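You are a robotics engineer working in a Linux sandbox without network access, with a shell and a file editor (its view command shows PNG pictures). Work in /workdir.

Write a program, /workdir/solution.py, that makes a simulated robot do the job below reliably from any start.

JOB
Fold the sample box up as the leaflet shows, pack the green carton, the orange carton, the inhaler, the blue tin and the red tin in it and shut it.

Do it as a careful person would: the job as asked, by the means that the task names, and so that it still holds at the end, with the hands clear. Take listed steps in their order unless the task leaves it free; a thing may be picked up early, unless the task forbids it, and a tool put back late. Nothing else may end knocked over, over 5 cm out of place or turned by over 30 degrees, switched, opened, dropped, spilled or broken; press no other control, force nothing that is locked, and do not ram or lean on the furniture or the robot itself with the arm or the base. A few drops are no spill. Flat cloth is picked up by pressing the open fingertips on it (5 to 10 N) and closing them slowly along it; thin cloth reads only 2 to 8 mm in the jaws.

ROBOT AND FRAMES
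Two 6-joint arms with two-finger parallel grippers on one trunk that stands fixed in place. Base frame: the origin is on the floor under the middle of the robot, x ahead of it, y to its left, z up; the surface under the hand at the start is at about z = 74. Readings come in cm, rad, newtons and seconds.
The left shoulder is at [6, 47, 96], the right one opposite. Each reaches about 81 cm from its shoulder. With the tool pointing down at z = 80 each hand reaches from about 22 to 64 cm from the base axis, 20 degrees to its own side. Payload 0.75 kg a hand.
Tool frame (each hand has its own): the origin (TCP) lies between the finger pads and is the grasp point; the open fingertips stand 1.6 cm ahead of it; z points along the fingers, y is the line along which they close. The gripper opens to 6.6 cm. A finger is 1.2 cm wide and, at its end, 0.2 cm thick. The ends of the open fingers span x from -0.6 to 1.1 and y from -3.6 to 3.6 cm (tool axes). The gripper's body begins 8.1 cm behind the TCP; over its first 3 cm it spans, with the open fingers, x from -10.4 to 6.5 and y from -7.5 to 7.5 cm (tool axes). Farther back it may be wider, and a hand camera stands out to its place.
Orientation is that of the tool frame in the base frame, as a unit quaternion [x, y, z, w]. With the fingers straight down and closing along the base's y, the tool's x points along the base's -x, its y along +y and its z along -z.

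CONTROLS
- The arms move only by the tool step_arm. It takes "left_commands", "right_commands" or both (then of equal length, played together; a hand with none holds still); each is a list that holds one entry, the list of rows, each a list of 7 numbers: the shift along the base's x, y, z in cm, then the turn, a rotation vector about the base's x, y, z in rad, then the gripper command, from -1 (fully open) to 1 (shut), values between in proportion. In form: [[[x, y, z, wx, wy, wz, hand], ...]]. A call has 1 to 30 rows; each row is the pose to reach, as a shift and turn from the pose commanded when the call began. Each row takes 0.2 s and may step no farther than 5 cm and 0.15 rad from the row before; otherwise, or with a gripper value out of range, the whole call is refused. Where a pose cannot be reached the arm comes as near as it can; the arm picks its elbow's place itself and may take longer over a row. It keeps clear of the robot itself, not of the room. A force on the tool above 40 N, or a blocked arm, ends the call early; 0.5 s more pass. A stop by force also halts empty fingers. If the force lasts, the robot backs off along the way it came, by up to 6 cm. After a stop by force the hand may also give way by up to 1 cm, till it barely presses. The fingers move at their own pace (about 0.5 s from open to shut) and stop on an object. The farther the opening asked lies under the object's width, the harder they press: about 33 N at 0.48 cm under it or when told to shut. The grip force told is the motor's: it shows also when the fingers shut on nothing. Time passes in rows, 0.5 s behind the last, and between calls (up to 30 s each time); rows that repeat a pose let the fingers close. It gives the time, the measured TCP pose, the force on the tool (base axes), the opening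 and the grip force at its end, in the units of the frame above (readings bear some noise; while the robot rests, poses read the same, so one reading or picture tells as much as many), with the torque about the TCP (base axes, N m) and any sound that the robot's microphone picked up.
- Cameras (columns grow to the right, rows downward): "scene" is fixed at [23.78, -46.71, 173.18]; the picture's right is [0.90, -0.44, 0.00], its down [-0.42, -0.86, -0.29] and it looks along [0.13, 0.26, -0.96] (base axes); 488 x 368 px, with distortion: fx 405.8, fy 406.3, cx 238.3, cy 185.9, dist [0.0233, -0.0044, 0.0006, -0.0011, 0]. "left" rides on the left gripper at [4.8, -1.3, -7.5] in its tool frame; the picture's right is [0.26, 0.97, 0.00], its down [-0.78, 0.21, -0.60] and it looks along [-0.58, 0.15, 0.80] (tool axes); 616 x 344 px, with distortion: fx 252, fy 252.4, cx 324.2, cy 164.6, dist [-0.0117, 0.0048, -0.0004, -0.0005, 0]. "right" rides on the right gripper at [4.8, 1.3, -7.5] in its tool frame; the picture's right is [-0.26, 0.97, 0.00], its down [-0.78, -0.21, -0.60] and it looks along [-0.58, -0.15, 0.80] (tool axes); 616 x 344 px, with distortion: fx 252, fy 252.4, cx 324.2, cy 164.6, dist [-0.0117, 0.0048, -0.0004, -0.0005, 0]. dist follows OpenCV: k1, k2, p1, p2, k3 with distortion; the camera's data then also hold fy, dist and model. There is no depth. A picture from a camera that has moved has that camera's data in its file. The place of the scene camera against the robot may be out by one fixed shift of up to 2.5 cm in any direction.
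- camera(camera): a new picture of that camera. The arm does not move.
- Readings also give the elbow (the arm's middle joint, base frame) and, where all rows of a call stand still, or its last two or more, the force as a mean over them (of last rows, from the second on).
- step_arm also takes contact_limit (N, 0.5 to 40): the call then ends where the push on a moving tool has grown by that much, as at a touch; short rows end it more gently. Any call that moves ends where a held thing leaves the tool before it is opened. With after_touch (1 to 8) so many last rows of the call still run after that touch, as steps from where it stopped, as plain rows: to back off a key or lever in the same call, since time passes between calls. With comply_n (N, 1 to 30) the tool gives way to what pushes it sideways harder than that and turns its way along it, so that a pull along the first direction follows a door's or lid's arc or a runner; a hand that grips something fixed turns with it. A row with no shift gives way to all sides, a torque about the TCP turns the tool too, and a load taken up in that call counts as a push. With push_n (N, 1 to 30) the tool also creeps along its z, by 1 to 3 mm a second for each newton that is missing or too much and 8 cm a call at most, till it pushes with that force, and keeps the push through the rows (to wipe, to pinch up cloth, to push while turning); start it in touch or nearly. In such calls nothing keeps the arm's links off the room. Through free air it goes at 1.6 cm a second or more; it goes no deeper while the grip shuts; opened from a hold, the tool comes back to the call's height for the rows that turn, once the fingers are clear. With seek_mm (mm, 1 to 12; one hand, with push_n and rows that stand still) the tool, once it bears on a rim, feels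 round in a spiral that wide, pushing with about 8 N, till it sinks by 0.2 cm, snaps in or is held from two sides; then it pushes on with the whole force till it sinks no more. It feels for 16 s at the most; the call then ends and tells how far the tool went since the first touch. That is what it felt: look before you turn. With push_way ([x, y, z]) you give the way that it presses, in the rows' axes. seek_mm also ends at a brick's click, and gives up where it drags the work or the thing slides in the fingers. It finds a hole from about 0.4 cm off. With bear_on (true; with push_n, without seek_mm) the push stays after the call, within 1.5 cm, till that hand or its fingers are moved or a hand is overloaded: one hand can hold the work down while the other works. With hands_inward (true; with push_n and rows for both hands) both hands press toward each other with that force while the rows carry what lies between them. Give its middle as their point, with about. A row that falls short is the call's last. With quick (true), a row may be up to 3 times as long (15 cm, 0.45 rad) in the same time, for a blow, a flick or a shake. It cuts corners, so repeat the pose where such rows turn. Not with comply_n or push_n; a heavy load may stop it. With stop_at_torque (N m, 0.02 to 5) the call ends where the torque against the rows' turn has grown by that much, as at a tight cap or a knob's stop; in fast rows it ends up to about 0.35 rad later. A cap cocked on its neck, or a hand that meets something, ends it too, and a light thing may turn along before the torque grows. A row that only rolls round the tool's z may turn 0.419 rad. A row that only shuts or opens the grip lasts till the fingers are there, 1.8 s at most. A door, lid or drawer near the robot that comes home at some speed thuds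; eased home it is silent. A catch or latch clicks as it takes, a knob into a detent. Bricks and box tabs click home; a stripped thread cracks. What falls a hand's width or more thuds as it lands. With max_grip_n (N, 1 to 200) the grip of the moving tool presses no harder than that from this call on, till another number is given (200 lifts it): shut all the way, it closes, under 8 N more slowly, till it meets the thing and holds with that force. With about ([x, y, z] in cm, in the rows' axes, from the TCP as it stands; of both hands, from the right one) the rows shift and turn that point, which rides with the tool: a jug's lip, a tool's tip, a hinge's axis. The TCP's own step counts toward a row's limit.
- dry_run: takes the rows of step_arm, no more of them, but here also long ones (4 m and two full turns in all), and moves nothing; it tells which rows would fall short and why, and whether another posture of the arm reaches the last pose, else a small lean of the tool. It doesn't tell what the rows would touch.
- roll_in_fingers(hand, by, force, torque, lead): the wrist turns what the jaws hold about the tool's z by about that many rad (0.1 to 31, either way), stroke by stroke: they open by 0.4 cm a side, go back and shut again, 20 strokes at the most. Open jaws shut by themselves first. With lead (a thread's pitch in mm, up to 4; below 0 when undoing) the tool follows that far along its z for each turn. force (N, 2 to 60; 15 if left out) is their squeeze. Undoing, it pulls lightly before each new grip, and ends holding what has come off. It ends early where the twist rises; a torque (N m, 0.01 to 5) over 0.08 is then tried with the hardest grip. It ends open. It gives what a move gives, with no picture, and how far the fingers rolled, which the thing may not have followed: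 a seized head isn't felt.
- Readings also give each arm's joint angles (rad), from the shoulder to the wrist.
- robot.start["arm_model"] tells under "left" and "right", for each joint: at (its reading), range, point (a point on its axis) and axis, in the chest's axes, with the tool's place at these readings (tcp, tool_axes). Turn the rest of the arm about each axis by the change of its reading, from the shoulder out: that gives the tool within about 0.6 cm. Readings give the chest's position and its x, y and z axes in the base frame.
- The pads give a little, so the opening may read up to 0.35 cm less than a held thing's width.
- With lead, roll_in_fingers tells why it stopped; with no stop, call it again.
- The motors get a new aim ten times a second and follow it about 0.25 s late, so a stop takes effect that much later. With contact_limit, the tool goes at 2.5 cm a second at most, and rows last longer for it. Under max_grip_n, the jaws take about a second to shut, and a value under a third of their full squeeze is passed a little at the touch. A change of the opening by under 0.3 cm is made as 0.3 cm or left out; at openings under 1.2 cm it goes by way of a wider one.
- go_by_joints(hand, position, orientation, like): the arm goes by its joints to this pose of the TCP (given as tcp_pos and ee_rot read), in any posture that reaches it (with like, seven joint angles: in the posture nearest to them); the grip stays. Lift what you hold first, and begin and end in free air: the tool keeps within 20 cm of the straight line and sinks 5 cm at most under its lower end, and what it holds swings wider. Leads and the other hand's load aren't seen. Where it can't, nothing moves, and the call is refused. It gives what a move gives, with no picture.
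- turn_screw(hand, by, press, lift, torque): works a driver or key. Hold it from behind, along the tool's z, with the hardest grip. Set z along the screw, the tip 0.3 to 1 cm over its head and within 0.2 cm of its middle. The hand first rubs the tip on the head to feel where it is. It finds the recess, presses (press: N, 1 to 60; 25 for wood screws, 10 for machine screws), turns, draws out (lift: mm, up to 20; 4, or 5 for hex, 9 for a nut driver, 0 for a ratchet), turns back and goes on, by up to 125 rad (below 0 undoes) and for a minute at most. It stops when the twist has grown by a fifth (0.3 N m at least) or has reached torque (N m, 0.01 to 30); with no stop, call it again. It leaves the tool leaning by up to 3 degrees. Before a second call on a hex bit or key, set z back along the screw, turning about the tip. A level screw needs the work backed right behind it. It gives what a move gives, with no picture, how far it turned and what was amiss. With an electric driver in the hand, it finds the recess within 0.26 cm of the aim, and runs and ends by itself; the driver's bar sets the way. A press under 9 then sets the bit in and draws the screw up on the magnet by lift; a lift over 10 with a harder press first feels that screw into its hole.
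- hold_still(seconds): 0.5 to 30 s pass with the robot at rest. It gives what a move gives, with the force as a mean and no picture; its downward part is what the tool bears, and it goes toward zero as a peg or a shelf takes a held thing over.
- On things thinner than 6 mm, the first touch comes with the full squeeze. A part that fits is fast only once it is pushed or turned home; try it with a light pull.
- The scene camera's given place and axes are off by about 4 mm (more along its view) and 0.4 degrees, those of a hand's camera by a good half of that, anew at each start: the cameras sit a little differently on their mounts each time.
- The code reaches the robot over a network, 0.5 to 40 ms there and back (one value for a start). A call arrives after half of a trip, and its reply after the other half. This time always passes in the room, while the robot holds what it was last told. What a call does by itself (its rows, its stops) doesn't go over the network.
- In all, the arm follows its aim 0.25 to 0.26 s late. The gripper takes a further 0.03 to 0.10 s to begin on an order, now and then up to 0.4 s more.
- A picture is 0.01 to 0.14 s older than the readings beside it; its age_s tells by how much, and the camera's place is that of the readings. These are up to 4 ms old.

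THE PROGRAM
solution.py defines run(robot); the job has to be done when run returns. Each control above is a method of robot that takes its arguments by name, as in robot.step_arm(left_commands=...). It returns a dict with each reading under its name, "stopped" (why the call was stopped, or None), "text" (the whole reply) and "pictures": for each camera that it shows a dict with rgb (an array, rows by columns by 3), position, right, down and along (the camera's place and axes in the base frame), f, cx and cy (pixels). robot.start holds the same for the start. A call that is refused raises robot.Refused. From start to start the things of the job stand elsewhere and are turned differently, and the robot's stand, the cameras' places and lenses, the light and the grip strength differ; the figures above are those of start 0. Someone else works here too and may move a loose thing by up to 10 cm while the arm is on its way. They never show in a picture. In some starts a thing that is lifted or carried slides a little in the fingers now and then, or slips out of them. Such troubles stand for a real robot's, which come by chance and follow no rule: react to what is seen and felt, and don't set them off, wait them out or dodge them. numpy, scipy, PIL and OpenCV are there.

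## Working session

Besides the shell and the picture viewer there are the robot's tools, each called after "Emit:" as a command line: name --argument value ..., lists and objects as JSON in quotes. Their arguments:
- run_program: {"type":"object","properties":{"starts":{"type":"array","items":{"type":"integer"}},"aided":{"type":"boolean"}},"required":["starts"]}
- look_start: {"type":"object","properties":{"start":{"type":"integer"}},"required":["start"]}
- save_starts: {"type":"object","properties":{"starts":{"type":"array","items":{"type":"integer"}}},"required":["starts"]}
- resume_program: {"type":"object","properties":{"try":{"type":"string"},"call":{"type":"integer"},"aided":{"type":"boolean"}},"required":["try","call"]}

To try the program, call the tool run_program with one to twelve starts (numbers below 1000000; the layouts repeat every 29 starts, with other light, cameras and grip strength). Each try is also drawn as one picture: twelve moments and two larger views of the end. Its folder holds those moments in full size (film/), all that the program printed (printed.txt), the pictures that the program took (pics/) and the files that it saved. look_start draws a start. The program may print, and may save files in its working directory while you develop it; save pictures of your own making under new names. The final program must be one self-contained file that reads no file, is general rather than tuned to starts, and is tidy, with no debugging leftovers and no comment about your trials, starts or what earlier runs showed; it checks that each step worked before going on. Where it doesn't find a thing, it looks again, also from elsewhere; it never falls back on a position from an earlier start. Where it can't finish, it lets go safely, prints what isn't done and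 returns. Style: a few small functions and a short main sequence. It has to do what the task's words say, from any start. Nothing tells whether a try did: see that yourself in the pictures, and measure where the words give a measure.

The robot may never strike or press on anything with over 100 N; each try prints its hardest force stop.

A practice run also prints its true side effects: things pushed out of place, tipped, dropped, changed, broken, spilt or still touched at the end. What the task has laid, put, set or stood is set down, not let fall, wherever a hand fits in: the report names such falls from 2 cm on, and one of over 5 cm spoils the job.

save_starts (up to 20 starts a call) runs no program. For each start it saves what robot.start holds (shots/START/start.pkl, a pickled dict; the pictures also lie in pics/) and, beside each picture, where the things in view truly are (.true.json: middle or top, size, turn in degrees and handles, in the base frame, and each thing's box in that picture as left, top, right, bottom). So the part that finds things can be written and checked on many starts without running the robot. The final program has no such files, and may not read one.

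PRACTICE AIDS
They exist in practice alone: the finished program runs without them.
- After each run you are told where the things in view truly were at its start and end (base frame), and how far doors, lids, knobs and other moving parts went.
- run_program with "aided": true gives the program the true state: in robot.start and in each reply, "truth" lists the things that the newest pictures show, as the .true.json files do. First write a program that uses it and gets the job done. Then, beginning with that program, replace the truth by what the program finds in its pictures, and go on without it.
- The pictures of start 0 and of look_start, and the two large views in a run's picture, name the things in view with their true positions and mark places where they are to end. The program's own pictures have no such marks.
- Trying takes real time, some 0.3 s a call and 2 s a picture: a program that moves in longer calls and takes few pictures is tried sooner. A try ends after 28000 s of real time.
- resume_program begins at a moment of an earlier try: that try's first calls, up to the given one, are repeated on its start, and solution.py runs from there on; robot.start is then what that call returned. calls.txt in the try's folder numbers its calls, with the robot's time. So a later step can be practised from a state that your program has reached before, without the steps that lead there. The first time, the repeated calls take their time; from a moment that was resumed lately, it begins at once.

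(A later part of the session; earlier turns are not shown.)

```bash
cd /workdir/dev && python cl.py 082_start1 1183 1212 | cut -c1-175; python cl.py 082_start6 612 642 | cut -c1-175
```

```text
1184.3 r follow n3  (-0.0 -8.2 4.0) (-0.0 -3.6 7.2) w5.61 g1 F(1 0 6) [31.6 -11.4 8.0 t0] front=90 top=83 inner=96 back=90 lid=64 flap=52 FS=89 FFE=90 FBE=90 FW=90 NS=89 NFE=9
1185.3 r follow n2  (0.1 -7.7 4.0) (0.1 -3.8 7.2) w5.04 g1 F(1 -1 6) [31.6 -11.4 8.0 t0] lid=63 
1186.0 r follow n1  (0.1 -7.7 4.0) (0.1 -3.8 7.2) w5.04 g1 F(2 -3 4) [31.6 -11.4 8.0 t0]  
1187.9 l tuck_fla n7  (3.3 7.2 11.5) (-3.2 7.1 11.6) w6.60 g0 F(-4 7 2) [31.6 -11.3 8.0 t0]  
1188.7 l settle n1  (3.3 7.1 11.8) (-3.3 7.1 11.8) w6.60 g0 F(1 -1 -6) [31.6 -11.3 8.0 t0]  
1189.8 l follow n3  (3.4 6.0 9.5) (-3.2 6.0 9.5) w6.60 g0 F(-3 8 4) [31.6 -11.3 8.0 t0] lid=64 flap=71 
1190.5 l follow n1  (3.4 6.0 9.6) (-3.2 6.0 9.6) w6.60 g0 F(-3 10 4) [31.6 -11.3 8.0 t0]  
1191.4 l follow n2  (3.5 5.6 8.3) (-3.1 5.6 8.2) w6.60 g0 F(-3 11 6) [31.6 -11.3 8.0 t0] back=86 lid=73 flap=88 FBE=89 NBE=89 
1192.1 l follow n1  (3.6 5.4 8.2) (-3.0 5.4 8.2) w6.60 g0 F(-3 11 5) [31.6 -11.3 8.0 t0] back=85 lid=71 flap=94 
1193.1 r follow n2  (-0.1 -8.0 3.9) (0.0 -3.8 6.8) w5.08 g2 F(-1 -6 -7) [31.6 -11.5 8.6 t0] back=86 lid=76 flap=83 
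1193.8 r follow n1  (-0.1 -8.0 3.9) (-0.0 -3.7 6.8) w5.10 g3 F(-2 -8 -8) [31.8 -11.5 8.6 t0] flap=82 
1194.7 l follow n2  (3.6 5.8 7.9) (-3.0 5.8 7.8) w6.60 g0 F(0 6 10) [31.8 -11.5 9.2 t0] front=89 lid=77 flap=81 
1195.5 l follow n1  (3.6 5.7 7.8) (-3.0 5.7 7.7) w6.60 g0 F(-0 8 13) [31.8 -11.5 9.2 t0]  
1196.6 r follow n2  (0.0 -8.0 4.1) (0.2 -3.6 6.7) w5.06 g2 F(-5 -14 -2) [31.8 -11.5 9.2 t0] flap=80 
1197.3 r follow n1  (0.1 -8.0 4.2) (0.3 -3.6 6.7) w5.10 g4 F(-5 -15 -0) [31.8 -11.5 9.2 t0] top=84 inner=95 
1198.8 l follow n2  (3.6 5.7 7.8) (-3.0 5.7 7.7) w6.60 g0 F(-2 17 25) [31.9 -11.5 9.7 t0] top=85 inner=94 
1199.5 l follow n1  (3.6 5.6 7.8) (-3.0 5.7 7.8) w6.60 g0 F(-2 17 27) [31.9 -11.5 9.7 t0] top=86 
1200.5 r follow n2  (0.0 -8.1 4.5) (0.2 -3.5 6.7) w5.02 g4 F(-8 -21 5) [31.9 -11.5 9.7 t0] top=87 inner=92 
1201.2 r follow n1  (-0.0 -8.0 4.5) (0.2 -3.5 6.6) w4.99 g4 F(-8 -24 9) [32.0 -11.5 9.7 t0]  
1202.3 l tuck_fla n2  (3.6 6.1 7.4) (-3.0 6.2 7.3) w6.60 g0 F(3 -3 3) [31.2 -10.1 9.2 t0] top=88 lid=78 flap=78 
1203.9 r follow n3  (0.1 -7.7 4.9) (0.2 -3.1 6.6) w4.82 g5 F(-12 -18 21) [31.1 -10.0 8.6 t0] back=89 lid=74 flap=79 FBE=90 NBE=90 
1204.7 r follow n1  (0.0 -7.7 4.9) (0.1 -3.1 6.6) w4.82 g4 F(-10 -17 27) [31.2 -10.0 8.6 t0] back=90 
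1205.7 r follow n3  (0.0 -7.7 5.3) (0.2 -3.3 6.6) w4.64 g0 F(4 0 2) [31.4 -9.9 9.2 t0] back=88 lid=77 flap=69 FBE=89 NBE=89 STOP
1206.5 l let_go n1 max_=200 (3.7 6.4 7.3) (-2.9 6.4 7.2) w6.60 g0 F(-1 -1 -3) [31.4 -9.9 9.2 t0] flap=62 
1207.2 l let_go n1  (4.1 6.5 9.1) (-2.5 6.4 9.1) w6.60 g0 F(3 -6 -5) [31.4 -9.9 8.6 t0] back=89 lid=76 flap=53 FBE=90 NBE=90 
1208.5 l let_go n4  (4.2 6.4 17.2) (-2.4 6.3 17.1) w6.60 g0 F(-0 -0 -5) [31.4 -9.9 8.6 t0] NW=95 
1209.7 r let_go n2 max_=200 (0.0 -8.7 5.1) (0.2 -2.8 6.9) w6.16 g0 F(-0 -1 3) [31.4 -9.4 8.6 t0] back=90 lid=72 
1210.4 r let_go n1  (-0.1 -9.7 6.4) (0.0 -3.8 8.2) w6.16 g0 F(1 -1 -6) [31.2 -8.5 8.6 t0] back=86 lid=61 FBE=89 NBE=89 
1211.7 r let_go n4  (0.1 -10.9 14.4) (0.1 -5.0 16.1) w6.16 g0 F(0 -0 -5) [31.0 -7.4 7.5 t0] back=63 lid=52 flap=52 FBE=87 NBE=87 
612.6 l follow n4  (-0.2 2.6 4.5) (-0.2 7.4 2.7) w5.09 g0 F(-4 9 3) [29.5 -12.1 -4.0 t0] front=87 top=96 inner=6 FS=82 FFE=89 FBE=71 FW=1 NS=90 NFE=94 NBE=66 NW=1 
613.8 l follow n3  (-0.2 2.6 4.5) (-0.2 7.4 2.7) w5.09 g0 F(-6 10 3) [29.5 -12.1 -4.0 t0] NS=91 
614.9 l follow n3  (-0.1 2.5 4.5) (-0.2 7.3 2.7) w5.09 g0 F(-6 10 4) [29.5 -12.1 -4.0 t0]  
616.0 l follow n3  (-0.1 2.6 4.1) (-0.1 7.3 2.7) w4.87 g2 F(-6 12 4) [29.5 -12.1 -4.0 t0] inner=11 NFE=93 
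617.1 l follow n3  (-0.0 2.7 3.9) (-0.1 7.3 2.7) w4.68 g3 F(-6 12 6) [29.5 -12.1 -4.0 t0] front=88 inner=15 FFE=90 
618.3 l follow n3  (-0.0 2.7 3.9) (-0.1 7.3 2.7) w4.66 g3 F(-5 8 9) [29.5 -12.1 -4.0 t0]  
619.4 l follow n3  (-0.0 2.7 3.8) (-0.0 7.2 2.6) w4.66 g3 F(-4 8 9) [29.5 -12.1 -4.0 t0] inner=16 NS=92 NFE=94 
620.9 l follow n3  (-0.0 2.9 3.4) (0.0 7.1 2.5) w4.30 g8 F(-7 13 11) [29.5 -12.1 -4.0 t0] inner=23 NFE=93 
622.0 l follow n3  (-0.0 3.0 3.2) (-0.0 7.2 2.3) w4.22 g5 F(-4 9 12) [29.5 -12.1 -4.0 t0] inner=25 
623.3 l follow n3  (0.1 3.5 2.6) (0.2 7.3 1.9) w3.84 g1 F(-1 -0 2) [29.5 -12.1 -4.0 t0] inner=38 NFE=91 STOP
624.8 l follow n2  (0.1 3.7 2.6) (0.1 7.2 2.0) w3.60 g4 F(-3 8 6) [29.5 -12.1 -4.0 t0] top=97 inner=37 NS=91 NFE=90 
625.9 l follow n3  (0.2 3.6 2.6) (0.2 7.2 2.1) w3.60 g4 F(-7 13 6) [29.5 -12.1 -4.0 t0]  
627.0 l follow n3  (0.2 3.6 2.6) (0.2 7.1 2.1) w3.58 g4 F(-7 14 7) [29.5 -12.1 -4.0 t0] top=98 inner=36 
628.0 l follow n2  (0.2 3.3 1.7) (0.1 7.2 1.4) w3.94 g2 F(-5 13 6) [29.5 -12.1 -4.0 t0] inner=41 
628.7 l follow n1  (0.2 3.2 1.8) (0.2 7.1 1.5) w3.94 g2 F(0 2 7) [29.5 -12.1 -4.0 t0]  
629.6 l follow n2  (-0.1 3.7 0.5) (-0.1 7.2 0.5) w3.48 g2 F(-4 11 4) [29.5 -12.1 -4.0 t0] inner=49 
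630.3 l follow n1  (-0.3 3.7 0.4) (-0.3 7.2 0.4) w3.48 g1 F(-2 4 2) [29.5 -12.1 -4.0 t0]  
631.0 l follow n1  (-0.2 3.7 0.5) (-0.3 7.2 0.5) w3.50 g2 F(-3 8 2) [29.5 -12.1 -4.0 t0]  
632.0 l follow n2  (-0.3 4.4 0.4) (-0.4 7.1 0.4) w2.71 g4 F(-7 16 0) [29.5 -12.0 -4.0 t0] front=89 inner=60 STOP
633.1 l let_go n2 max_=200 (-0.4 3.3 0.6) (-0.4 7.5 0.6) w4.22 g1 F(-1 2 -2) [29.6 -11.9 -4.0 t0] front=88 top=97 inner=45 
634.2 l let_go n1  (-0.4 2.8 1.4) (-0.4 7.2 1.4) w4.32 g4 F(8 -17 -8) [29.6 -11.5 -4.0 t2] top=96 inner=38 back=2 NS=90 
635.6 l let_go n4  (-0.6 3.0 3.5) (-0.5 7.2 3.7) w4.18 g2 F(4 -9 0) [29.3 -10.9 -2.9 t4] front=87 top=88 inner=42 back=3 FFE=89 NS=89 NFE=89 STOP
636.7 l let_go n2 max_=200 (0.1 4.4 3.1) (-0.1 10.0 3.4) w5.66 g0 F(-7 12 2) [30.3 -12.6 -5.8 t0] front=55 top=76 inner=27 FFE=82 NS=83 NFE=82 
637.5 l let_go n1  (0.1 4.5 4.4) (-0.2 10.1 4.7) w5.66 g0 F(2 -3 -5) [30.3 -12.7 -5.8 t0] front=51 FFE=80 NS=81 NFE=80 
638.8 l let_go n4  (-0.7 6.2 7.2) (-0.9 11.8 8.1) w5.66 g0 F(1 -1 -34) [30.3 -12.6 -5.8 t0] front=48 top=74 FFE=79 NS=79 NFE=77 
640.1 r let_go n3 max_=200 (1.9 -0.5 4.1) (-2.6 -0.8 4.0) w4.51 g0 F(4 2 4) [30.3 -12.6 -5.8 t0]  
641.2 r let_go n3  (2.0 -0.2 4.9) (-2.5 -0.5 4.7) w4.51 g0 F(1 -0 3) [30.3 -12.6 -5.8 t0] FS=81 STOP
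```

```bash
cd /workdir; ls; wc -l src/*.py; cat src/p4.py
```

```text
a.png
b.png
dev
m.png
pics
runs
s0.png
shots
solution.py
src
start0
stats.py
stats2.py
stats3.py
  137 src/p1.py
  115 src/p2.py
  347 src/p3.py
  195 src/p4.py
  230 src/p5.py
  174 src/p6.py
  258 src/p7.py
  152 src/p8.py
   16 src/p9.py
 1624 total
# ---------------------------------------------------------------- moving

OPEN, TIP = 6.6, np.array([0.2, 0, 1.6])
DOWN = np.diag([-1., 1, -1])
HULL = np.array([*product([0.2], (-3.5, 3.5), [1.6]), *product((-2.5, 2.5), (-7.5, 7.5), (-8.1, -10.5)),
                 *product((6.5, -10.4), (-2.5, 2.5), (-8.1, -12)), *product((-4.5, 4.5), (-4.5, 4.5), [-22])])
SAG = np.array([0.145, 0.145, 0.145, 0.6, 0.45, 0.6]) * DEG     # a joint's give, for each N m of the arm's weight
SOFT = np.array([0.19, 0.19, 0.19, 0.6, 0.5, 0.6]) * DEG        # and for each N m of a push
STICK = np.array([0.13, 0.22, 0.25, 0.2, 0.24, 0.19]) * DEG     # what friction holds back without load
RUB = np.array([0.05, 0.09, 0.055, 0.1, 0.1, 0.1]) * DEG        # and for each N m


def loads(sign, q, push, finger):
    """The joints' torques from the arm's weight, and from a push of the fingertip that lies `finger` along y."""
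    F = [shift(6, -47 * sign, 96)] + chain(sign, q)
    p = np.array([T[:3, 3] for T in F])
    axes = np.array([T[:3, :3] @ axis for T, axis in zip(F, (Z * sign, Y, Y, Z * sign, Y, Z * sign))])

    def torques(last, point, force):
        return (axes * np.cross(point - p[:6], force)).sum(1) * (np.arange(6) <= last) / 100
    weight = torques(1, p[1:3].mean(0), -7.8 * Z) + torques(2, p[2:4].mean(0), -7.8 * Z)
    return weight + torques(5, at(F[6], -11 * Z), -8.3 * Z), torques(5, at(F[6], TIP + finger * Y), -push)


def bridged(last, rows):
    """The rows, with more put in wherever a step would be too long for the robot."""
    for aim, *more in rows:
        far = max(norm(aim[:3, 3] - last[:3, 3]) / 4.8, norm(rotvec(aim[:3, :3] @ last[:3, :3].T)) / 0.14)
        yield from [(between(last, aim, f), *more) for f in fractions(far)]
        last = aim


class Arm:
    """Moves the true tool along poses, leading each joint by what its give and its friction hold back."""

    def __init__(self, robot, belief, side):
        self.robot, self.belief, self.side, self.sign = robot, belief, side, SIGN[side]
        self.reading, self.width = robot.start, robot.start[side + '_gripper_width']
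        self.drag, self.crept, self.clicks = np.zeros(6), False, 0
        self.restart()

    def restart(self):
        """Take it that the arm is meant to be where it is."""
        self.wanted, self.push, self.leaning = self.joints(), np.zeros(3), np.zeros(3)
        self.aim = fk(self.sign, self.wanted - SAG * loads(self.sign, self.wanted, self.push, 0)[0])

    def joints(self):
        return np.delete(self.reading[self.side + '_joint angles'], 2)

    def offsets(self):
        return self.belief.x[Belief.JOINTS[self.side]]

    def pose(self):
        return fk(self.sign, self.joints() + self.offsets())

    @property
    def goal(self):
        return fk(self.sign, self.wanted + self.offsets())

    def opening(self):
        return self.reading[self.side + '_gripper_width']

    def rows(self, stops, speed, push, finger, free):
        """For each row: the pose to command, the opening, the joint angles meant, and the state of their friction."""
        rows, A, w0, drag, pushed = [], self.goal, self.width, self.drag, self.push
        q0 = self.joints() if free else self.wanted
        for stop in stops:
            B, w1 = stop if isinstance(stop, tuple) else (A, stop) if np.isscalar(stop) else (stop, w0)
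            d, r = B[:3, 3] - A[:3, 3], rotvec(B[:3, :3] @ A[:3, :3].T)
            for f in fractions(max(norm(d) / (0.2 * speed), norm(r) / min(0.13, 0.02 * speed), norm(push - pushed) / 10,
                                   abs(w1 - w0) / (0.2 * speed))):
                q = ik(self.sign, between(A, B, f)) - self.offsets()
                weight, load = loads(self.sign, q, pushed + (push - pushed) * f, finger)
                lead = -SOFT * load if push.any() else q - q0
                drag, q0 = np.clip(drag + lead / (0.1 * DEG), -1, 1), q
                aim = fk(self.sign, q - SAG * weight - SOFT * load + drag * (STICK + RUB * np.abs(weight)))
                rows.append((aim, w0 + (w1 - w0) * f, q, drag))
            A, w0, pushed = B, w1, push
        return rows

    def move(self, *stops, speed=12, push=(0, 0, 0), finger=0, free=False, rest=0, holding=False, **options):
        """Go through the stops: poses, openings, or (pose, opening). Fails if the robot stops short."""
        push = np.array(push, float)
        if free:
            self.aim, self.leaning = shift(*-self.leaning) @ self.aim, np.zeros(3)
        rows = self.rows(stops, speed, push, finger, free)
        rows += rows[-1:] * max(rest, int(rows[-1][1] != (rows[-2][1] if rows[1:] else self.width)))
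        rows = [(T, w, q, drag) for (T, _, q, drag), w in zip(rows, [self.width] + [row[1] for row in rows])]
        while rows:
            rows = list(bridged(self.aim, rows))
            part, rows = rows[:30], rows[30:]
            commands = [[*(T[:3, 3] - self.aim[:3, 3]), *rotvec(T[:3, :3] @ self.aim[:3, :3].T),
                         float(np.clip(1 - 2 * w / OPEN, -1, 1))] for T, w, _, _ in part]
            self.reading = self.robot.step_arm(**{self.side + '_commands': [commands]}, **options)
            (self.aim, self.width, self.wanted, self.drag), self.push = part[-1], push
            self.clicks += self.reading.get('heard', '').count('click')
            stopped = self.reading['stopped']
            if stopped or 'out of reach' in self.reading['text']:
                self.restart()
                slipped = re.search(r'row (\d+).*left the tool', stopped or '')
                need(slipped and not holding)
                rows = part[max(0, min(int(slipped[1]), len(part)) - 2):] + rows
        self.crept |= 'push_n' in options
        if free:
            read, meant = fk(self.sign, self.joints()), fk(self.sign, self.wanted)
            miss = np.clip(read[:3, 3] - meant[:3, 3], -1.5, 1.5) * (0.35, 0.35, 0.9 if self.crept else 0.35)
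            self.aim = pose(self.aim[:3, :3] @ rot(0.35 * rotvec(meant[:3, :3].T @ read[:3, :3])), self.aim[:3, 3] + miss)
            self.crept = False

    def press(self, *stops, force=13, rub=0, **options):
        """Move while bearing down on the table; rub is the push that it takes to slide."""
        push = rub - (force + 2) * Z
        if push[2] < self.push[2] - 7:
            self.move(self.goal, push=push, finger=options.get('finger', 0))
        self.move(*stops, push=push, push_n=force, push_way=[0, 0, -1], **options)

    def land(self, T, finger=0):
        """Let the fingertips sink gently onto what lies under them at T."""
        self.move(shift(0, 0, 0.7) @ T, free=True)
        self.press(self.goal, force=4, finger=finger, rest=4)
        self.aim, self.wanted = shift(0, 0, -0.7) @ self.aim, ik(self.sign, T) - self.offsets()

    def follow(self, *stops, tries=2, speed=6, **options):
        """Move against a load, leaning into it by as much as the tool trails."""
        for _ in range(tries):
            self.move(*stops, speed=speed, **options)
            miss, stops = fk(self.sign, self.joints())[:3, 3] - fk(self.sign, self.wanted)[:3, 3], (self.goal,)
            if norm(miss) < 0.15:
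                break
            miss *= min(0.7, 0.4 / norm(miss))
            self.aim, self.leaning = shift(*miss) @ self.aim, self.leaning + miss

    def settle(self, tolerance=0.2):
        """In free air: correct till the tool is where it is meant to be."""
        for _ in range(4):
            if norm(self.pose()[:3, 3] - self.goal[:3, 3]) < tolerance:
                break
            self.move(self.goal, free=True)

    def route(self, T, over, start=None):
        """Up till the hand is `over` the table, across while rolling the way the wrist can, and down to T."""
        def raised(P):
            return shift(0, 0, max(0, TABLE + over - at(P, HULL)[:, 2].min())) @ P
        A, B = raised(self.goal if start is None else start), raised(T)
        qa, qb = ik(self.sign, A), ik(self.sign, B)
        return [raised(pose(fk(self.sign, qa + (qb - qa) * f)[:3, :3], between(A, B, f)[:3, 3])) for f in np.linspace(0, 1, 5)] + [T]

    def travel(self, T, width=OPEN, over=9.5, **options):
        way = self.route(T, over)
        self.move(way[0], *[(P, width) for P in way[1:]], free=True, speed=20, **options)

    def let_go(self, away=0):
        """Open a little and lift the hand from wherever it has got to, going `away` from the robot's body."""
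        self.width = self.opening()
        self.move((shift(away, 0, 0) @ self.pose(), min(OPEN, self.width + 1.5)), free=True, max_grip_n=200)
        self.move(shift(0, 0, 1.5) @ self.pose())
        self.move(shift(0, 0, 8) @ self.goal, free=True)


class Room:
    """What stands about: the robot's platform, the table's near edge, the leaflet and the board with the samples on it."""

    def __init__(self):
        self.edge, self.leaflet, self.board, self.load = 0, lying(46, -22, 0), lying(99, 99, 0), 1.9

    def before_leaflet(self, P):
        x, y, z = np.moveaxis(at(inv(self.leaflet), P), -1, 0)
        return np.max([np.maximum(z - 0.8, 0) * 0.5 - x * 0.866, np.abs(y) - 23, z - 28], 0)

    def gap(self, P):
        """About how far points are from the leaflet and the board."""
        x, y, z = np.moveaxis(at(inv(self.board), P), -1, 0)
        off = np.maximum(np.abs(x) - 8, np.abs(y) - 14)
        return np.min([self.before_leaflet(P), np.maximum(off, z), np.maximum(off + 1.3, z - self.load)], 0)

    def floor(self, p):
        return TABLE + (0.9 if (np.abs(at(inv(self.board), p))[:2] < (8, 14)).all() else 0.15)

    def for_hand(self, sign, T):
        """The room, in cm, that an arm has to spare along a run of tool poses (the last axis of the batch)."""
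        P, q, tip = at(T, HULL), ik(sign, T), T[..., :3, 3]
        jump = np.abs(np.diff(q, axis=-2, prepend=q[..., :1, :])).max(-1)
        return np.min([self.gap(P).min(-1), np.maximum(P[..., 0] - 19, P[..., 2] - 85).min(-1),
                       np.maximum(P[..., 0] - self.edge - 1, 9 * (P[..., 2] - TABLE - 0.6)).min(-1),
                       59.1 - norm(wrist(sign, T), axis=-1), np.hypot(tip[..., 0] - 6, tip[..., 1] + 47 * sign) - 27,
                       15 * (np.minimum(q - LIMITS[0], LIMITS[1] - q)[..., [0, 1, 3, 4, 5]].min(-1) - 0.06),
                       15 * (q[..., 4] - 0.12), 15 * (np.pi - jump)], 0).min(-1)

    def for_box(self, B, points):
        """The room that the box has to spare at B."""
        P = at(B, points)
        platform = P[..., 0] - np.where(P[..., 2] > TABLE + 2, 17, 11)
        return np.minimum(np.minimum(self.gap(P), platform).min(-1), B[..., 0, 3] - self.edge - 3)
```

```bash
cd /workdir; cat src/p5.py; cat src/p6.py
```

```text
# ---------------------------------------------------------------- looking, and making room for a step

SIDES = (1, -1)


def tool(z, y, tip, offset=0):
    """The tool pose whose fingers point along z and close along y; tip lies `offset` along y from between their ends."""
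    z = unit(z)
    y = unit(y - z * (z @ y))
    R = np.array([np.cross(y, z), y, z]).T
    return pose(R, tip - R @ (TIP + Y * offset))


def jaws(side, tilt, width, x, z=CARD, lean=0):
    """The hand with one fingertip at (x, 0, z) and the other `width` from it, `tilt` degrees above the x axis."""
    c, s = polar(tilt)
    return tool((s, -np.tan(lean * DEG), -c), -side * np.array([c, 0, s]), np.array([x, 0, z]), side * width / 2)


def crease(name, along=0):
    """The frame on the table at a flat panel's crease, x pointing outward."""
    _, point, axis, _ = PANELS[name]
    out = np.cross(Z, axis)
    return pose(np.array([out, np.cross(Z, out), Z]).T, np.array([*point, 0.]) + np.abs(axis) * along)


class Stance:
    """The ways in which an arm can do a step, each given by its extreme tool poses in the box frame."""

    def __init__(self, side, poses, *choices, slack=0):
        self.side, self.choices, self.slack = side, list(product(*choices)), slack
        self.poses = np.array([poses(*choice) for choice in self.choices])

    def keep(self, wanted):
        self.choices, self.poses = [choice for choice, ok in zip(self.choices, wanted) if ok], self.poses[wanted]

    def room(self, room, B):
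        return room.for_hand(SIGN[self.side], B[..., None, None, :, :] @ self.poses) + self.slack

    def spare(self, room, places):
        return batched(lambda B: self.room(room, B).max(-1), places)


class Job:
    """The arms, and what is known of the box and the room."""

    def __init__(self, robot):
        self.robot, self.belief, self.room = robot, Belief(), Room()
        self.right, self.left = Arm(robot, self.belief, 'right'), Arm(robot, self.belief, 'left')
        self.angle, self.box, self.locked, self.views, self.seen = self.belief.angle, self.belief.box, False, [], {}

    def view(self, name):
        return View(name, self.robot.camera(camera=name)['pictures'][name], self.belief)

    def park(self, arm):
        """Out of the other arm's way, with the camera on the box."""
        x, y = self.box()[:2, 3]
        if arm is self.left:
            arm.travel(pose(rot(X * -15 * DEG) @ rot(Z * -80 * DEG) @ DOWN, (30, y + 37, 98)), over=14)
        else:
            arm.travel(pose(rot(Z * 85 * DEG) @ DOWN, (33, y - 30, 101)), over=22)

    def clear(self):
        """Let go and park both arms, whichever of them can go first."""
        self.release()
        for arm in (self.left, self.right, self.left):
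            with suppress(Failed):
                self.park(arm)

    def overlook(self, arm, point, height=15, backs=(9, 5, 0)):
        """Hold the hand upright where its camera sees this point of the box."""
        R, point = rot(Z * heading(arm.goal @ pose(DOWN)) * DEG) @ DOWN, at(self.box(), point)
        home = np.array([6 - point[0], -47 * arm.sign - point[1], 0])
        places = np.array([pose(R, (*point[:2], TABLE + height) + R[:, 0] * back + unit(home) * nearer)
                           for nearer in (0, 4, 8, -4, 12) for back in backs])
        arm.travel(places[np.minimum(self.room.for_hand(arm.sign, places[:, None]), 1).argmax()])

    def look(self, guesses={}):
        """Find the box again, if need be from elsewhere; guesses are the likely angles of the creases just worked on."""
        for least in (0.55, 0.5, 0.3):
            self.views = [self.view(name) for name in ('scene', 'left', 'right')]
            if self.belief.update(self.views, guesses, LOCKED if self.locked else (), least):
                return
            self.clear()
        raise Failed('the box cannot be made out')

    def points(self):
        F = self.belief.frames()[EDGES.panel[::5]]
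        return at(F, EDGES.point[::5, None])[:, 0]

    def choose(self, stance):
        """The way of doing a step that has room and needs the least roll of the wrist."""
        arm = getattr(self, stance.side)
        roll = np.abs(ik(arm.sign, self.box() @ stance.poses[:, 0])[:, 5] - arm.joints()[5])
        score = np.minimum(stance.room(self.room, self.box()), 1.5) - 0.05 * roll - 0.02 * np.arange(len(roll))
        return stance.choices[score.argmax()]

    def make_room(self, *stances, later=()):
        """Carry the box to where these steps have room, and the later ones too if that can be."""
        for _ in range(2):
            now = min(stance.room(self.room, self.box()).max() for stance in stances)
            plan = now < 0.3 and plan_carry(self, stances, later, now)
            if not plan:
                return
            carry(self, *plan)
            self.look()

    def attempts(self, count, what, done, act, guesses=dict):
        """Act till a step is done. After a failed move the hands let go, and the box is looked at anew."""
        for _ in range(count):
            if done():
                return
            try:
                act()
            except Failed:
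                self.release()
                self.look(guesses())
        need(done(), what)

    def release(self):
        for arm in (self.left, self.right):
            for away in (0, 2, 3):
                with suppress(Failed):
                    if at(arm.pose(), HULL)[:, 2].min() < TABLE + 9:
                        arm.let_go(away)
                    break


def pinches(job):
    """Poses in the box frame for pinching a side wall that stands."""
    return [crease(name, along) @ jaws(side, 0, 0, 2.6 * np.cos(job.angle(name) * DEG), 2.6)
            for name in ('far side', 'near side') if job.angle(name) > 65 for along in (0, -2.5) for side in SIDES]


def plan_carry(job, stances, later, now):
    """The grip and the way to the best place for the box; None if no place is better than the present one."""
    room, start, points = job.room, job.box(), job.points()
    G = np.array(pinches(job) or [jaws(side, 0, OPEN, -OPEN / 2) for side in SIDES])
    B = lying(*lattice(np.arange(24, 47), np.arange(-33, -3, 1.5), np.arange(-35, 36, 5) if pinches(job) else heading(start)))
    free = batched(lambda some: room.for_box(some, points), B)
    B, free = B[free > 0.3], free[free > 0.3]
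    spare = np.min([stance.spare(room, B) for stance in stances] + [free + 1], 0)
    keep = spare > max(now + 0.3, min(spare.max() - 1.5, 0.6))
    if not keep.any():
        return None
    B, free, spare = B[keep], free[keep], spare[keep]
    score = 3 * np.minimum(spare, 2.2) + 0.3 * np.minimum(free, 3) - 0.02 * np.abs(heading(B) - heading(start))
    score -= 0.03 * norm(B[:, :2, 3] - start[:2, 3], axis=1)
    for stance in later:
        ahead = stance.spare(room, B)
        score += 0.5 * np.clip(ahead, -2, 2.2) + (ahead > 0.8)
    for goal in B[np.argsort(-score)[:200]]:
        for via in (between(start, goal, 0.5), lying(goal[0, 3], start[1, 3], heading(goal)),
                    lying(start[0, 3], goal[1, 3], heading(start))):
            way = np.array([between(P, Q, f) for P, Q in ((start, via), (via, goal)) for f in fractions(5)])
            hand = room.for_hand(1, np.r_[[start], way][None] @ G[:, None])
            if room.for_box(way, points).min() > min(0.2, room.for_box(start, points) - 0.2) and hand.max() > -1:
                return G[np.minimum(hand, 2).argmax()], via, goal


def carry(job, grip, via, goal):
    """Slide the box over the table: by a side wall or, while none stands, with the fingertips pressed on its floor."""
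    arm, start = job.right, job.box()
    job.belief.place(max(start, goal, key=lambda B: B[1, 3]), 1)
    job.park(job.left)
    job.belief.place(start, 1)
    arm.travel(shift(0, 0, 3.5) @ start @ grip, 3 if pinches(job) else OPEN)
    if pinches(job):
        arm.move(start @ grip, 0, max_grip_n=200)
        arm.move(via @ grip, goal @ grip, speed=8, holding=True)
        arm.move(3, shift(0, 0, 4) @ goal @ grip, free=True)
    else:
        arm.land(start @ grip)
        arm.press(via @ grip, goal @ grip, force=5, speed=6, rub=4 * unit(goal[:3, 3] - start[:3, 3]))
        arm.move(shift(0, 0, 3) @ arm.goal, free=True)
    job.belief.place(goal, 1)
    job.overlook(arm, (0, 0, 0))


# ---------------------------------------------------------------- the survey at the start

def viewpoints(job, arm, count, rng):
    """Move the arm through varied poses from which its camera sees the blank."""
    for _ in range(20000):
        R = rot((*rng.uniform(-0.6, 0.6, 2) * (1 if arm is job.right else 1.5), 0)) @ rot(Z * rng.uniform(-1.7, 1.7)) @ DOWN
        sight = R @ (-0.42, -0.15 * arm.sign, 0.9)
        target = at(job.box(), (*rng.uniform(-6, 6, 2), 0)) + Y * (6 if arm is job.left else -2)
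        T = pose(R, target - sight * rng.uniform(22, 30) - R @ MOUNT[arm.side][:3, 3])
        turned = norm(rotvec(R @ arm.goal[:3, :3].T))
        if sight[2] < -0.7 and 0.6 < turned < 1.5 and at(T, HULL)[:, 2].min() > TABLE + 8:
            way = np.array(arm.route(T, 8))
            if job.room.for_hand(arm.sign, way[-1:]) > 3 and job.room.for_hand(arm.sign, way[2:]) > 0:
                arm.travel(T, over=8)
                count -= 1
                yield job.view(arm.side)
        if not count:
            return


def calibrate(job, rng):
    """Find the blank and calibrate the arms and cameras on its edges. Gives the views; none if it was hidden or moved."""
    belief = job.belief
    belief.forget()
    job.left.travel(pose(DOWN, (30, 26, 100) + rng.uniform(-2, 2, 3)), over=20)
    job.right.travel(pose(rot(Z * 70 * DEG) @ DOWN, (32, -48, 102) + rng.uniform(-2, 2, 3)), over=20)
    views = [job.view('scene')]
    B, area = find_blank(views, belief, lying(35, -18, 0), 22, range(-45, 46, 5))
    if area < 300:
        return []
    belief.place(B, 4)
    job.room.leaflet = shift(-2, 0, 0) @ find_leaflet(views)[0]
    belief.fit(views, (10, 7, 4, 3), find_blank(views, belief, B, 5, range(-6, 7, 2))[0])
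    for arm, count in ((job.right, 8), (job.left, 6)):
        for view in viewpoints(job, arm, count, rng):
            belief.fit([view], (14, 10, 7, 4, 3, 3), find_blank([view], belief, job.box(), 6, range(-8, 9, 2))[0])
            views.append(view)
        job.park(arm)
        views += [job.view('scene'), job.view(arm.side)]
    first, last = (find_blank([view], belief, job.box(), 12, range(-24, 25, 2))[0] for view in (views[0], views[-2]))
    return views if norm(first[:3, 3] - last[:3, 3]) + 0.2 * abs(heading(first) - heading(last)) < 1.2 else []


def survey(job):
    """Find the blank, the table's edge, the leaflet and the board."""
    room, rng = job.room, np.random.default_rng(1)
    views = calibrate(job, rng) or calibrate(job, rng) or calibrate(job, rng)
    need(views, 'the blank is not to be seen')
    room.edge, room.leaflet = find_edge(views), find_leaflet(views)[0]
    room.board = find_board([view for view in views if view.name == 'scene'] + views[-1:])[0]
    job.belief.update(views[-2:], {}, (), 0.5)
# ---------------------------------------------------------------- folding a panel up from the table

LOCKED = {'front': 89.5, 'top': 82, 'inner': 97, 'far side': 89.5, 'near side': 89.5, 'far front ear': 90, 'near front ear': 90}


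def stroke(arm, C, side, length, angle, most):
    """Hold the card down with one fingertip, catch the panel's edge with the other, and swing it up while closing."""
    def low(tilt, width, x, above=0):
        return C @ jaws(side, tilt, width, x, max(CARD, -width * np.sin(tilt * DEG)) + above), width

    def pivot():
        return at(inv(C) @ arm.pose(), TIP + Y * side * arm.opening() / 2)[0]
    x, tilt = polar(angle) @ (length, CARD / 2) + 0.5 - OPEN, -4.5 if angle < 9 else -0.5
    arm.travel(low(tilt, OPEN, x + 1, 4.5)[0])
    arm.move(low(tilt, OPEN, x + 0.8, 2.5), low(tilt, OPEN, x, 1.2), free=True)
    if angle < 9:
        arm.land(low(tilt, OPEN, x)[0])
        for k in range(2, 6):
            arm.press(low(tilt, OPEN, x - 0.4 * k), force=4, speed=2, rub=-5 * C[:3, 0], finger=-side * 3.3, rest=1)
            if pivot() < x - 0.7:
                break
        x = pivot()
        arm.press(low(tilt, OPEN, x), *[low(4.2 * f - 4.7, OPEN - 0.8 * f, x + 0.2 * f) for f in fractions(6)],
                  force=15, speed=5, rub=-2.5 * C[:3, 0], max_grip_n=11)
    else:
        arm.land(low(tilt, OPEN, x)[0], finger=side * 3.3)
        x = pivot()
        arm.press(low(0, OPEN, x), low(1, 5.9, x), force=15, speed=3, max_grip_n=11, finger=side * 3.3, rest=2)
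    x = pivot()
    width = arm.opening() + (x * (0.32 + angle / 60) if angle < 27 else -0.8)
    arm.width = width - 0.5 if angle < 27 else max(0, length * np.cos((most - 47) * DEG))
    with suppress(Failed):
        arm.press(C @ jaws(side, 47, width, x), force=15, speed=7, finger=side * width / 2, rest=8, holding=True)
    arm.width, x = arm.opening(), pivot()
    arm.press(low(47, min(OPEN, arm.width + 1), x), low(3, OPEN, x), force=3, finger=side * 3, max_grip_n=200, speed=8)
    arm.move(low(0, OPEN, x, 2), free=True)


def bend_over(arm, C, side, length, angle, most):
    """Hold the card down with one fingertip and lead the standing panel far over with the other, so that it sets upright."""
    back, lever = min(4.8, 5.9 - polar(angle) @ (length, CARD / 2)), 1.7 + 0.3 * length

    def hand(tilt, width, z=CARD):
        return C @ jaws(side, tilt, width, -back, z), width

    def leading(angle):
        d = polar(angle, lever) + polar(angle - 90, CARD / 2) + (back, -CARD / 2)
        return hand(np.arctan2(d[1], d[0]) / DEG, norm(d))
    way = [leading(a) for a in np.linspace(85, most, 6)]
    arm.travel(hand(0, OPEN, 7)[0])
    arm.move(hand(2, OPEN, 1.5), free=True)
    arm.land(hand(2, OPEN)[0], finger=side * 3)
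    arm.press(hand(5, back + 1.2), way[0], force=4, speed=6, finger=side * 3)
    with suppress(Failed):
        arm.press(*way[:4], speed=5, finger=side * 1.5)
        arm.press(*way[3:], force=16 if length > 4.5 else 13, speed=4, rest=12)
    arm.press(way[4], way[2], way[0], hand(10, OPEN), force=3, finger=side * 2, speed=8)
    arm.move(hand(0, OPEN, 2), free=True)


class Panel:
    """A panel that is folded up from the table till it rests at `goal` degrees, being bent to `most` for that.

    Others are the panels that may bend along with it.
    """

    def __init__(self, name, length, goal, most, middle=0, offset=0, others=()):
        self.name, self.length, self.goal, self.most, self.others = name, length, goal, most, others

        def poses(along, side):
            return [self.frame(along) @ T for T in (jaws(side, -4.5, OPEN, length - 6.1, 0.52), jaws(side, 27, 4.5, -0.3),
                                                    jaws(side, 47, 4.5, -0.3), *[jaws(side, tilt, 3, -4.2 * (goal > 70)) for tilt in (30, 44)])]
        self.frame = lambda along: crease(name, middle + along) @ shift(offset, 0, 0)
        self.stance = Stance('right', poses, (0,) if middle else (0, -2.5, 2.5), SIDES)

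    def angle(self, job):
        return job.angle(self.name) + (job.angle('inner') if self.name == 'top' else 0)

    def fold(self, job, later=()):
        def act():
            if self.name == 'front' and self.angle(job) < 9 and FRONT_WALL[0].angle(job) < 68:
                FRONT_WALL[0].fold(job, later)
            job.make_room(self.stance, later=later)
            along, side = job.choose(self.stance)
            angle = self.angle(job)
            length = self.length - (0.55 * min(1, angle / 30) if self.name == 'front' else 0)
            (stroke if angle < 13.5 * length else bend_over)(job.right, job.box() @ self.frame(along), side, length, angle, self.most)
            job.overlook(job.right, self.frame(0)[:3, 3])
            job.look(guesses(min(angle + 28, self.goal + 8)))

        def guesses(angle=None):
            angle = job.angle(self.name) if angle is None else angle
            return {self.name: angle, **{name: job.angle(name) for name in self.others}}
        job.attempts(14, f'the {self.name} does not stand', lambda: self.angle(job) >= self.goal, act, guesses)


SIDE_WALLS = [Panel(end + 'side', 4.87, 77, 149, others=(end + 'front ear', end + 'back ear')) for end in ('far ', 'near ')]
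FRONT_WALL = [Panel('top', 5.03, 77, 152, offset=0.34, others=['inner']), Panel('front', 5.55, 37, 135, others=['top'])]
LID_PARTS = [Panel('flap', 3.99, 44, 102), Panel('far wing', 4.06, 89, 172, -20.1), Panel('near wing', 4.06, 89, 172, -20.1)]


# ---------------------------------------------------------------- the ears

def sweep(name, side, f, out=2.6, z=CARD):
    """One fingertip pins the floor while the other, from `out` beside the wall, leads an ear in as f goes from 0 to 1."""
    corner = np.array([1 if 'far' in name else -1, 1 if 'front' in name else -1])

    def spot(angle, r):
        return corner * ((9.15, 6.83) + polar(angle + 90, r))
    pin = spot(142, 3)
    ahead = np.sqrt(OPEN ** 2 - (9.15 + out - abs(pin[0])) ** 2) - 6.83 + abs(pin[1])
    first, far = -np.arctan2(out, ahead) / DEG, np.hypot(out, ahead)
    d = spot(first + (134 - first) * f, far + (3 - far) * min(1, 2 * f) ** 2) - pin
    width = min(OPEN, norm(d))
    return lying(*pin, np.arctan2(d[1], d[0]) / DEG, 0) @ jaws(side, 4 - 40 * max(0, f - 0.8), width, 0, z), width


EARS = {name: Stance('right', lambda side: [sweep(name, side, f)[0] for f in (0, 0.5, 1)], SIDES)
        for name in ('far front ear', 'far back ear', 'near back ear', 'near front ear')}


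def fold_ear(job, name, later):
    panel = SIDE_WALLS['near' in name]
    arm, wall = job.right, panel.name

    def act():
        if job.angle(wall) < 70 and max(map(job.angle, panel.others)) < 30:
            panel.fold(job, later)
        job.make_room(EARS[name], later=later)
        (side,), out = job.choose(EARS[name]), 4.68 * np.cos(job.angle(wall) * DEG) + 2.1 - 0.05 * min(0, job.angle(name))

        def hand(f, z=CARD):
            T, width = sweep(name, side, f, min(out, 4.1), z)
            return job.box() @ T, width
        way = [hand(f) for f in np.linspace(0, 1, 12)]
        arm.travel(hand(0, 6.5)[0])
        arm.settle()
        arm.move(hand(0, 1.2), free=True)
        arm.land(way[0][0], finger=side * 3)
        with suppress(Failed):
            arm.press(*way, force=15, finger=side * 1.5, rest=12, speed=9)
        arm.press(*way[-2:-8:-1], force=4, finger=side * 1.5)
        arm.move(shift(0, 0, 7) @ arm.goal, free=True)
        job.overlook(arm, at(inv(job.box()), arm.goal[:3, 3]))
        job.look({name: 72, wall: 78})
    job.attempts(4, f'the {name} does not stay in', lambda: job.angle(name) > 52, act, lambda: {name: 20, wall: 80})
    straighten(job, wall)


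def straighten(job, wall):
    """Pinch a side wall that leans out and bend it a little past upright."""
    def act():
        stance = Stance('right', lambda side: [crease(wall) @ jaws(side, 0, 5, -1.2, 1)], SIDES)
        arm, C, (side,) = job.right, job.box() @ crease(wall), job.choose(stance)
        arm.travel(C @ jaws(side, 0, 5, 4.87 * np.cos(job.angle(wall) * DEG) - 3, 5.5), 5)
        arm.move(C @ jaws(side, 0, 5, -1.2, 1), (C @ jaws(side, 0, 0.3, -0.15, 1), 0.3), 0, C @ jaws(side, 14, 0.3, -0.35, 1), rest=6)
        arm.move((C @ jaws(side, 0, 4, -1.5, 1.5), 4), C @ jaws(side, 0, 4, -1.5, 6.5), free=True)
        job.overlook(arm, crease(wall)[:3, 3])
        job.look({wall: 81})
    with suppress(Failed):
        job.attempts(1, f'the {wall} leans', lambda: job.angle(wall) > 76, act, lambda: {wall: 80})


def fold_walls(job):
    """Leaflet steps 2 to 4: the side walls, the ears, and the front wall with its top creased."""
    steps = [panel.stance for panel in SIDE_WALLS] + list(EARS.values()) + [panel.stance for panel in FRONT_WALL]
    for panel in sorted(SIDE_WALLS, key=lambda panel: -min(0, panel.stance.room(job.room, job.box()).max())):
        panel.fold(job, steps[2:])
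    for k, name in enumerate(EARS):
        fold_ear(job, name, steps[3 + k:])
    for panel in FRONT_WALL:
        panel.fold(job, steps[-1:])
```

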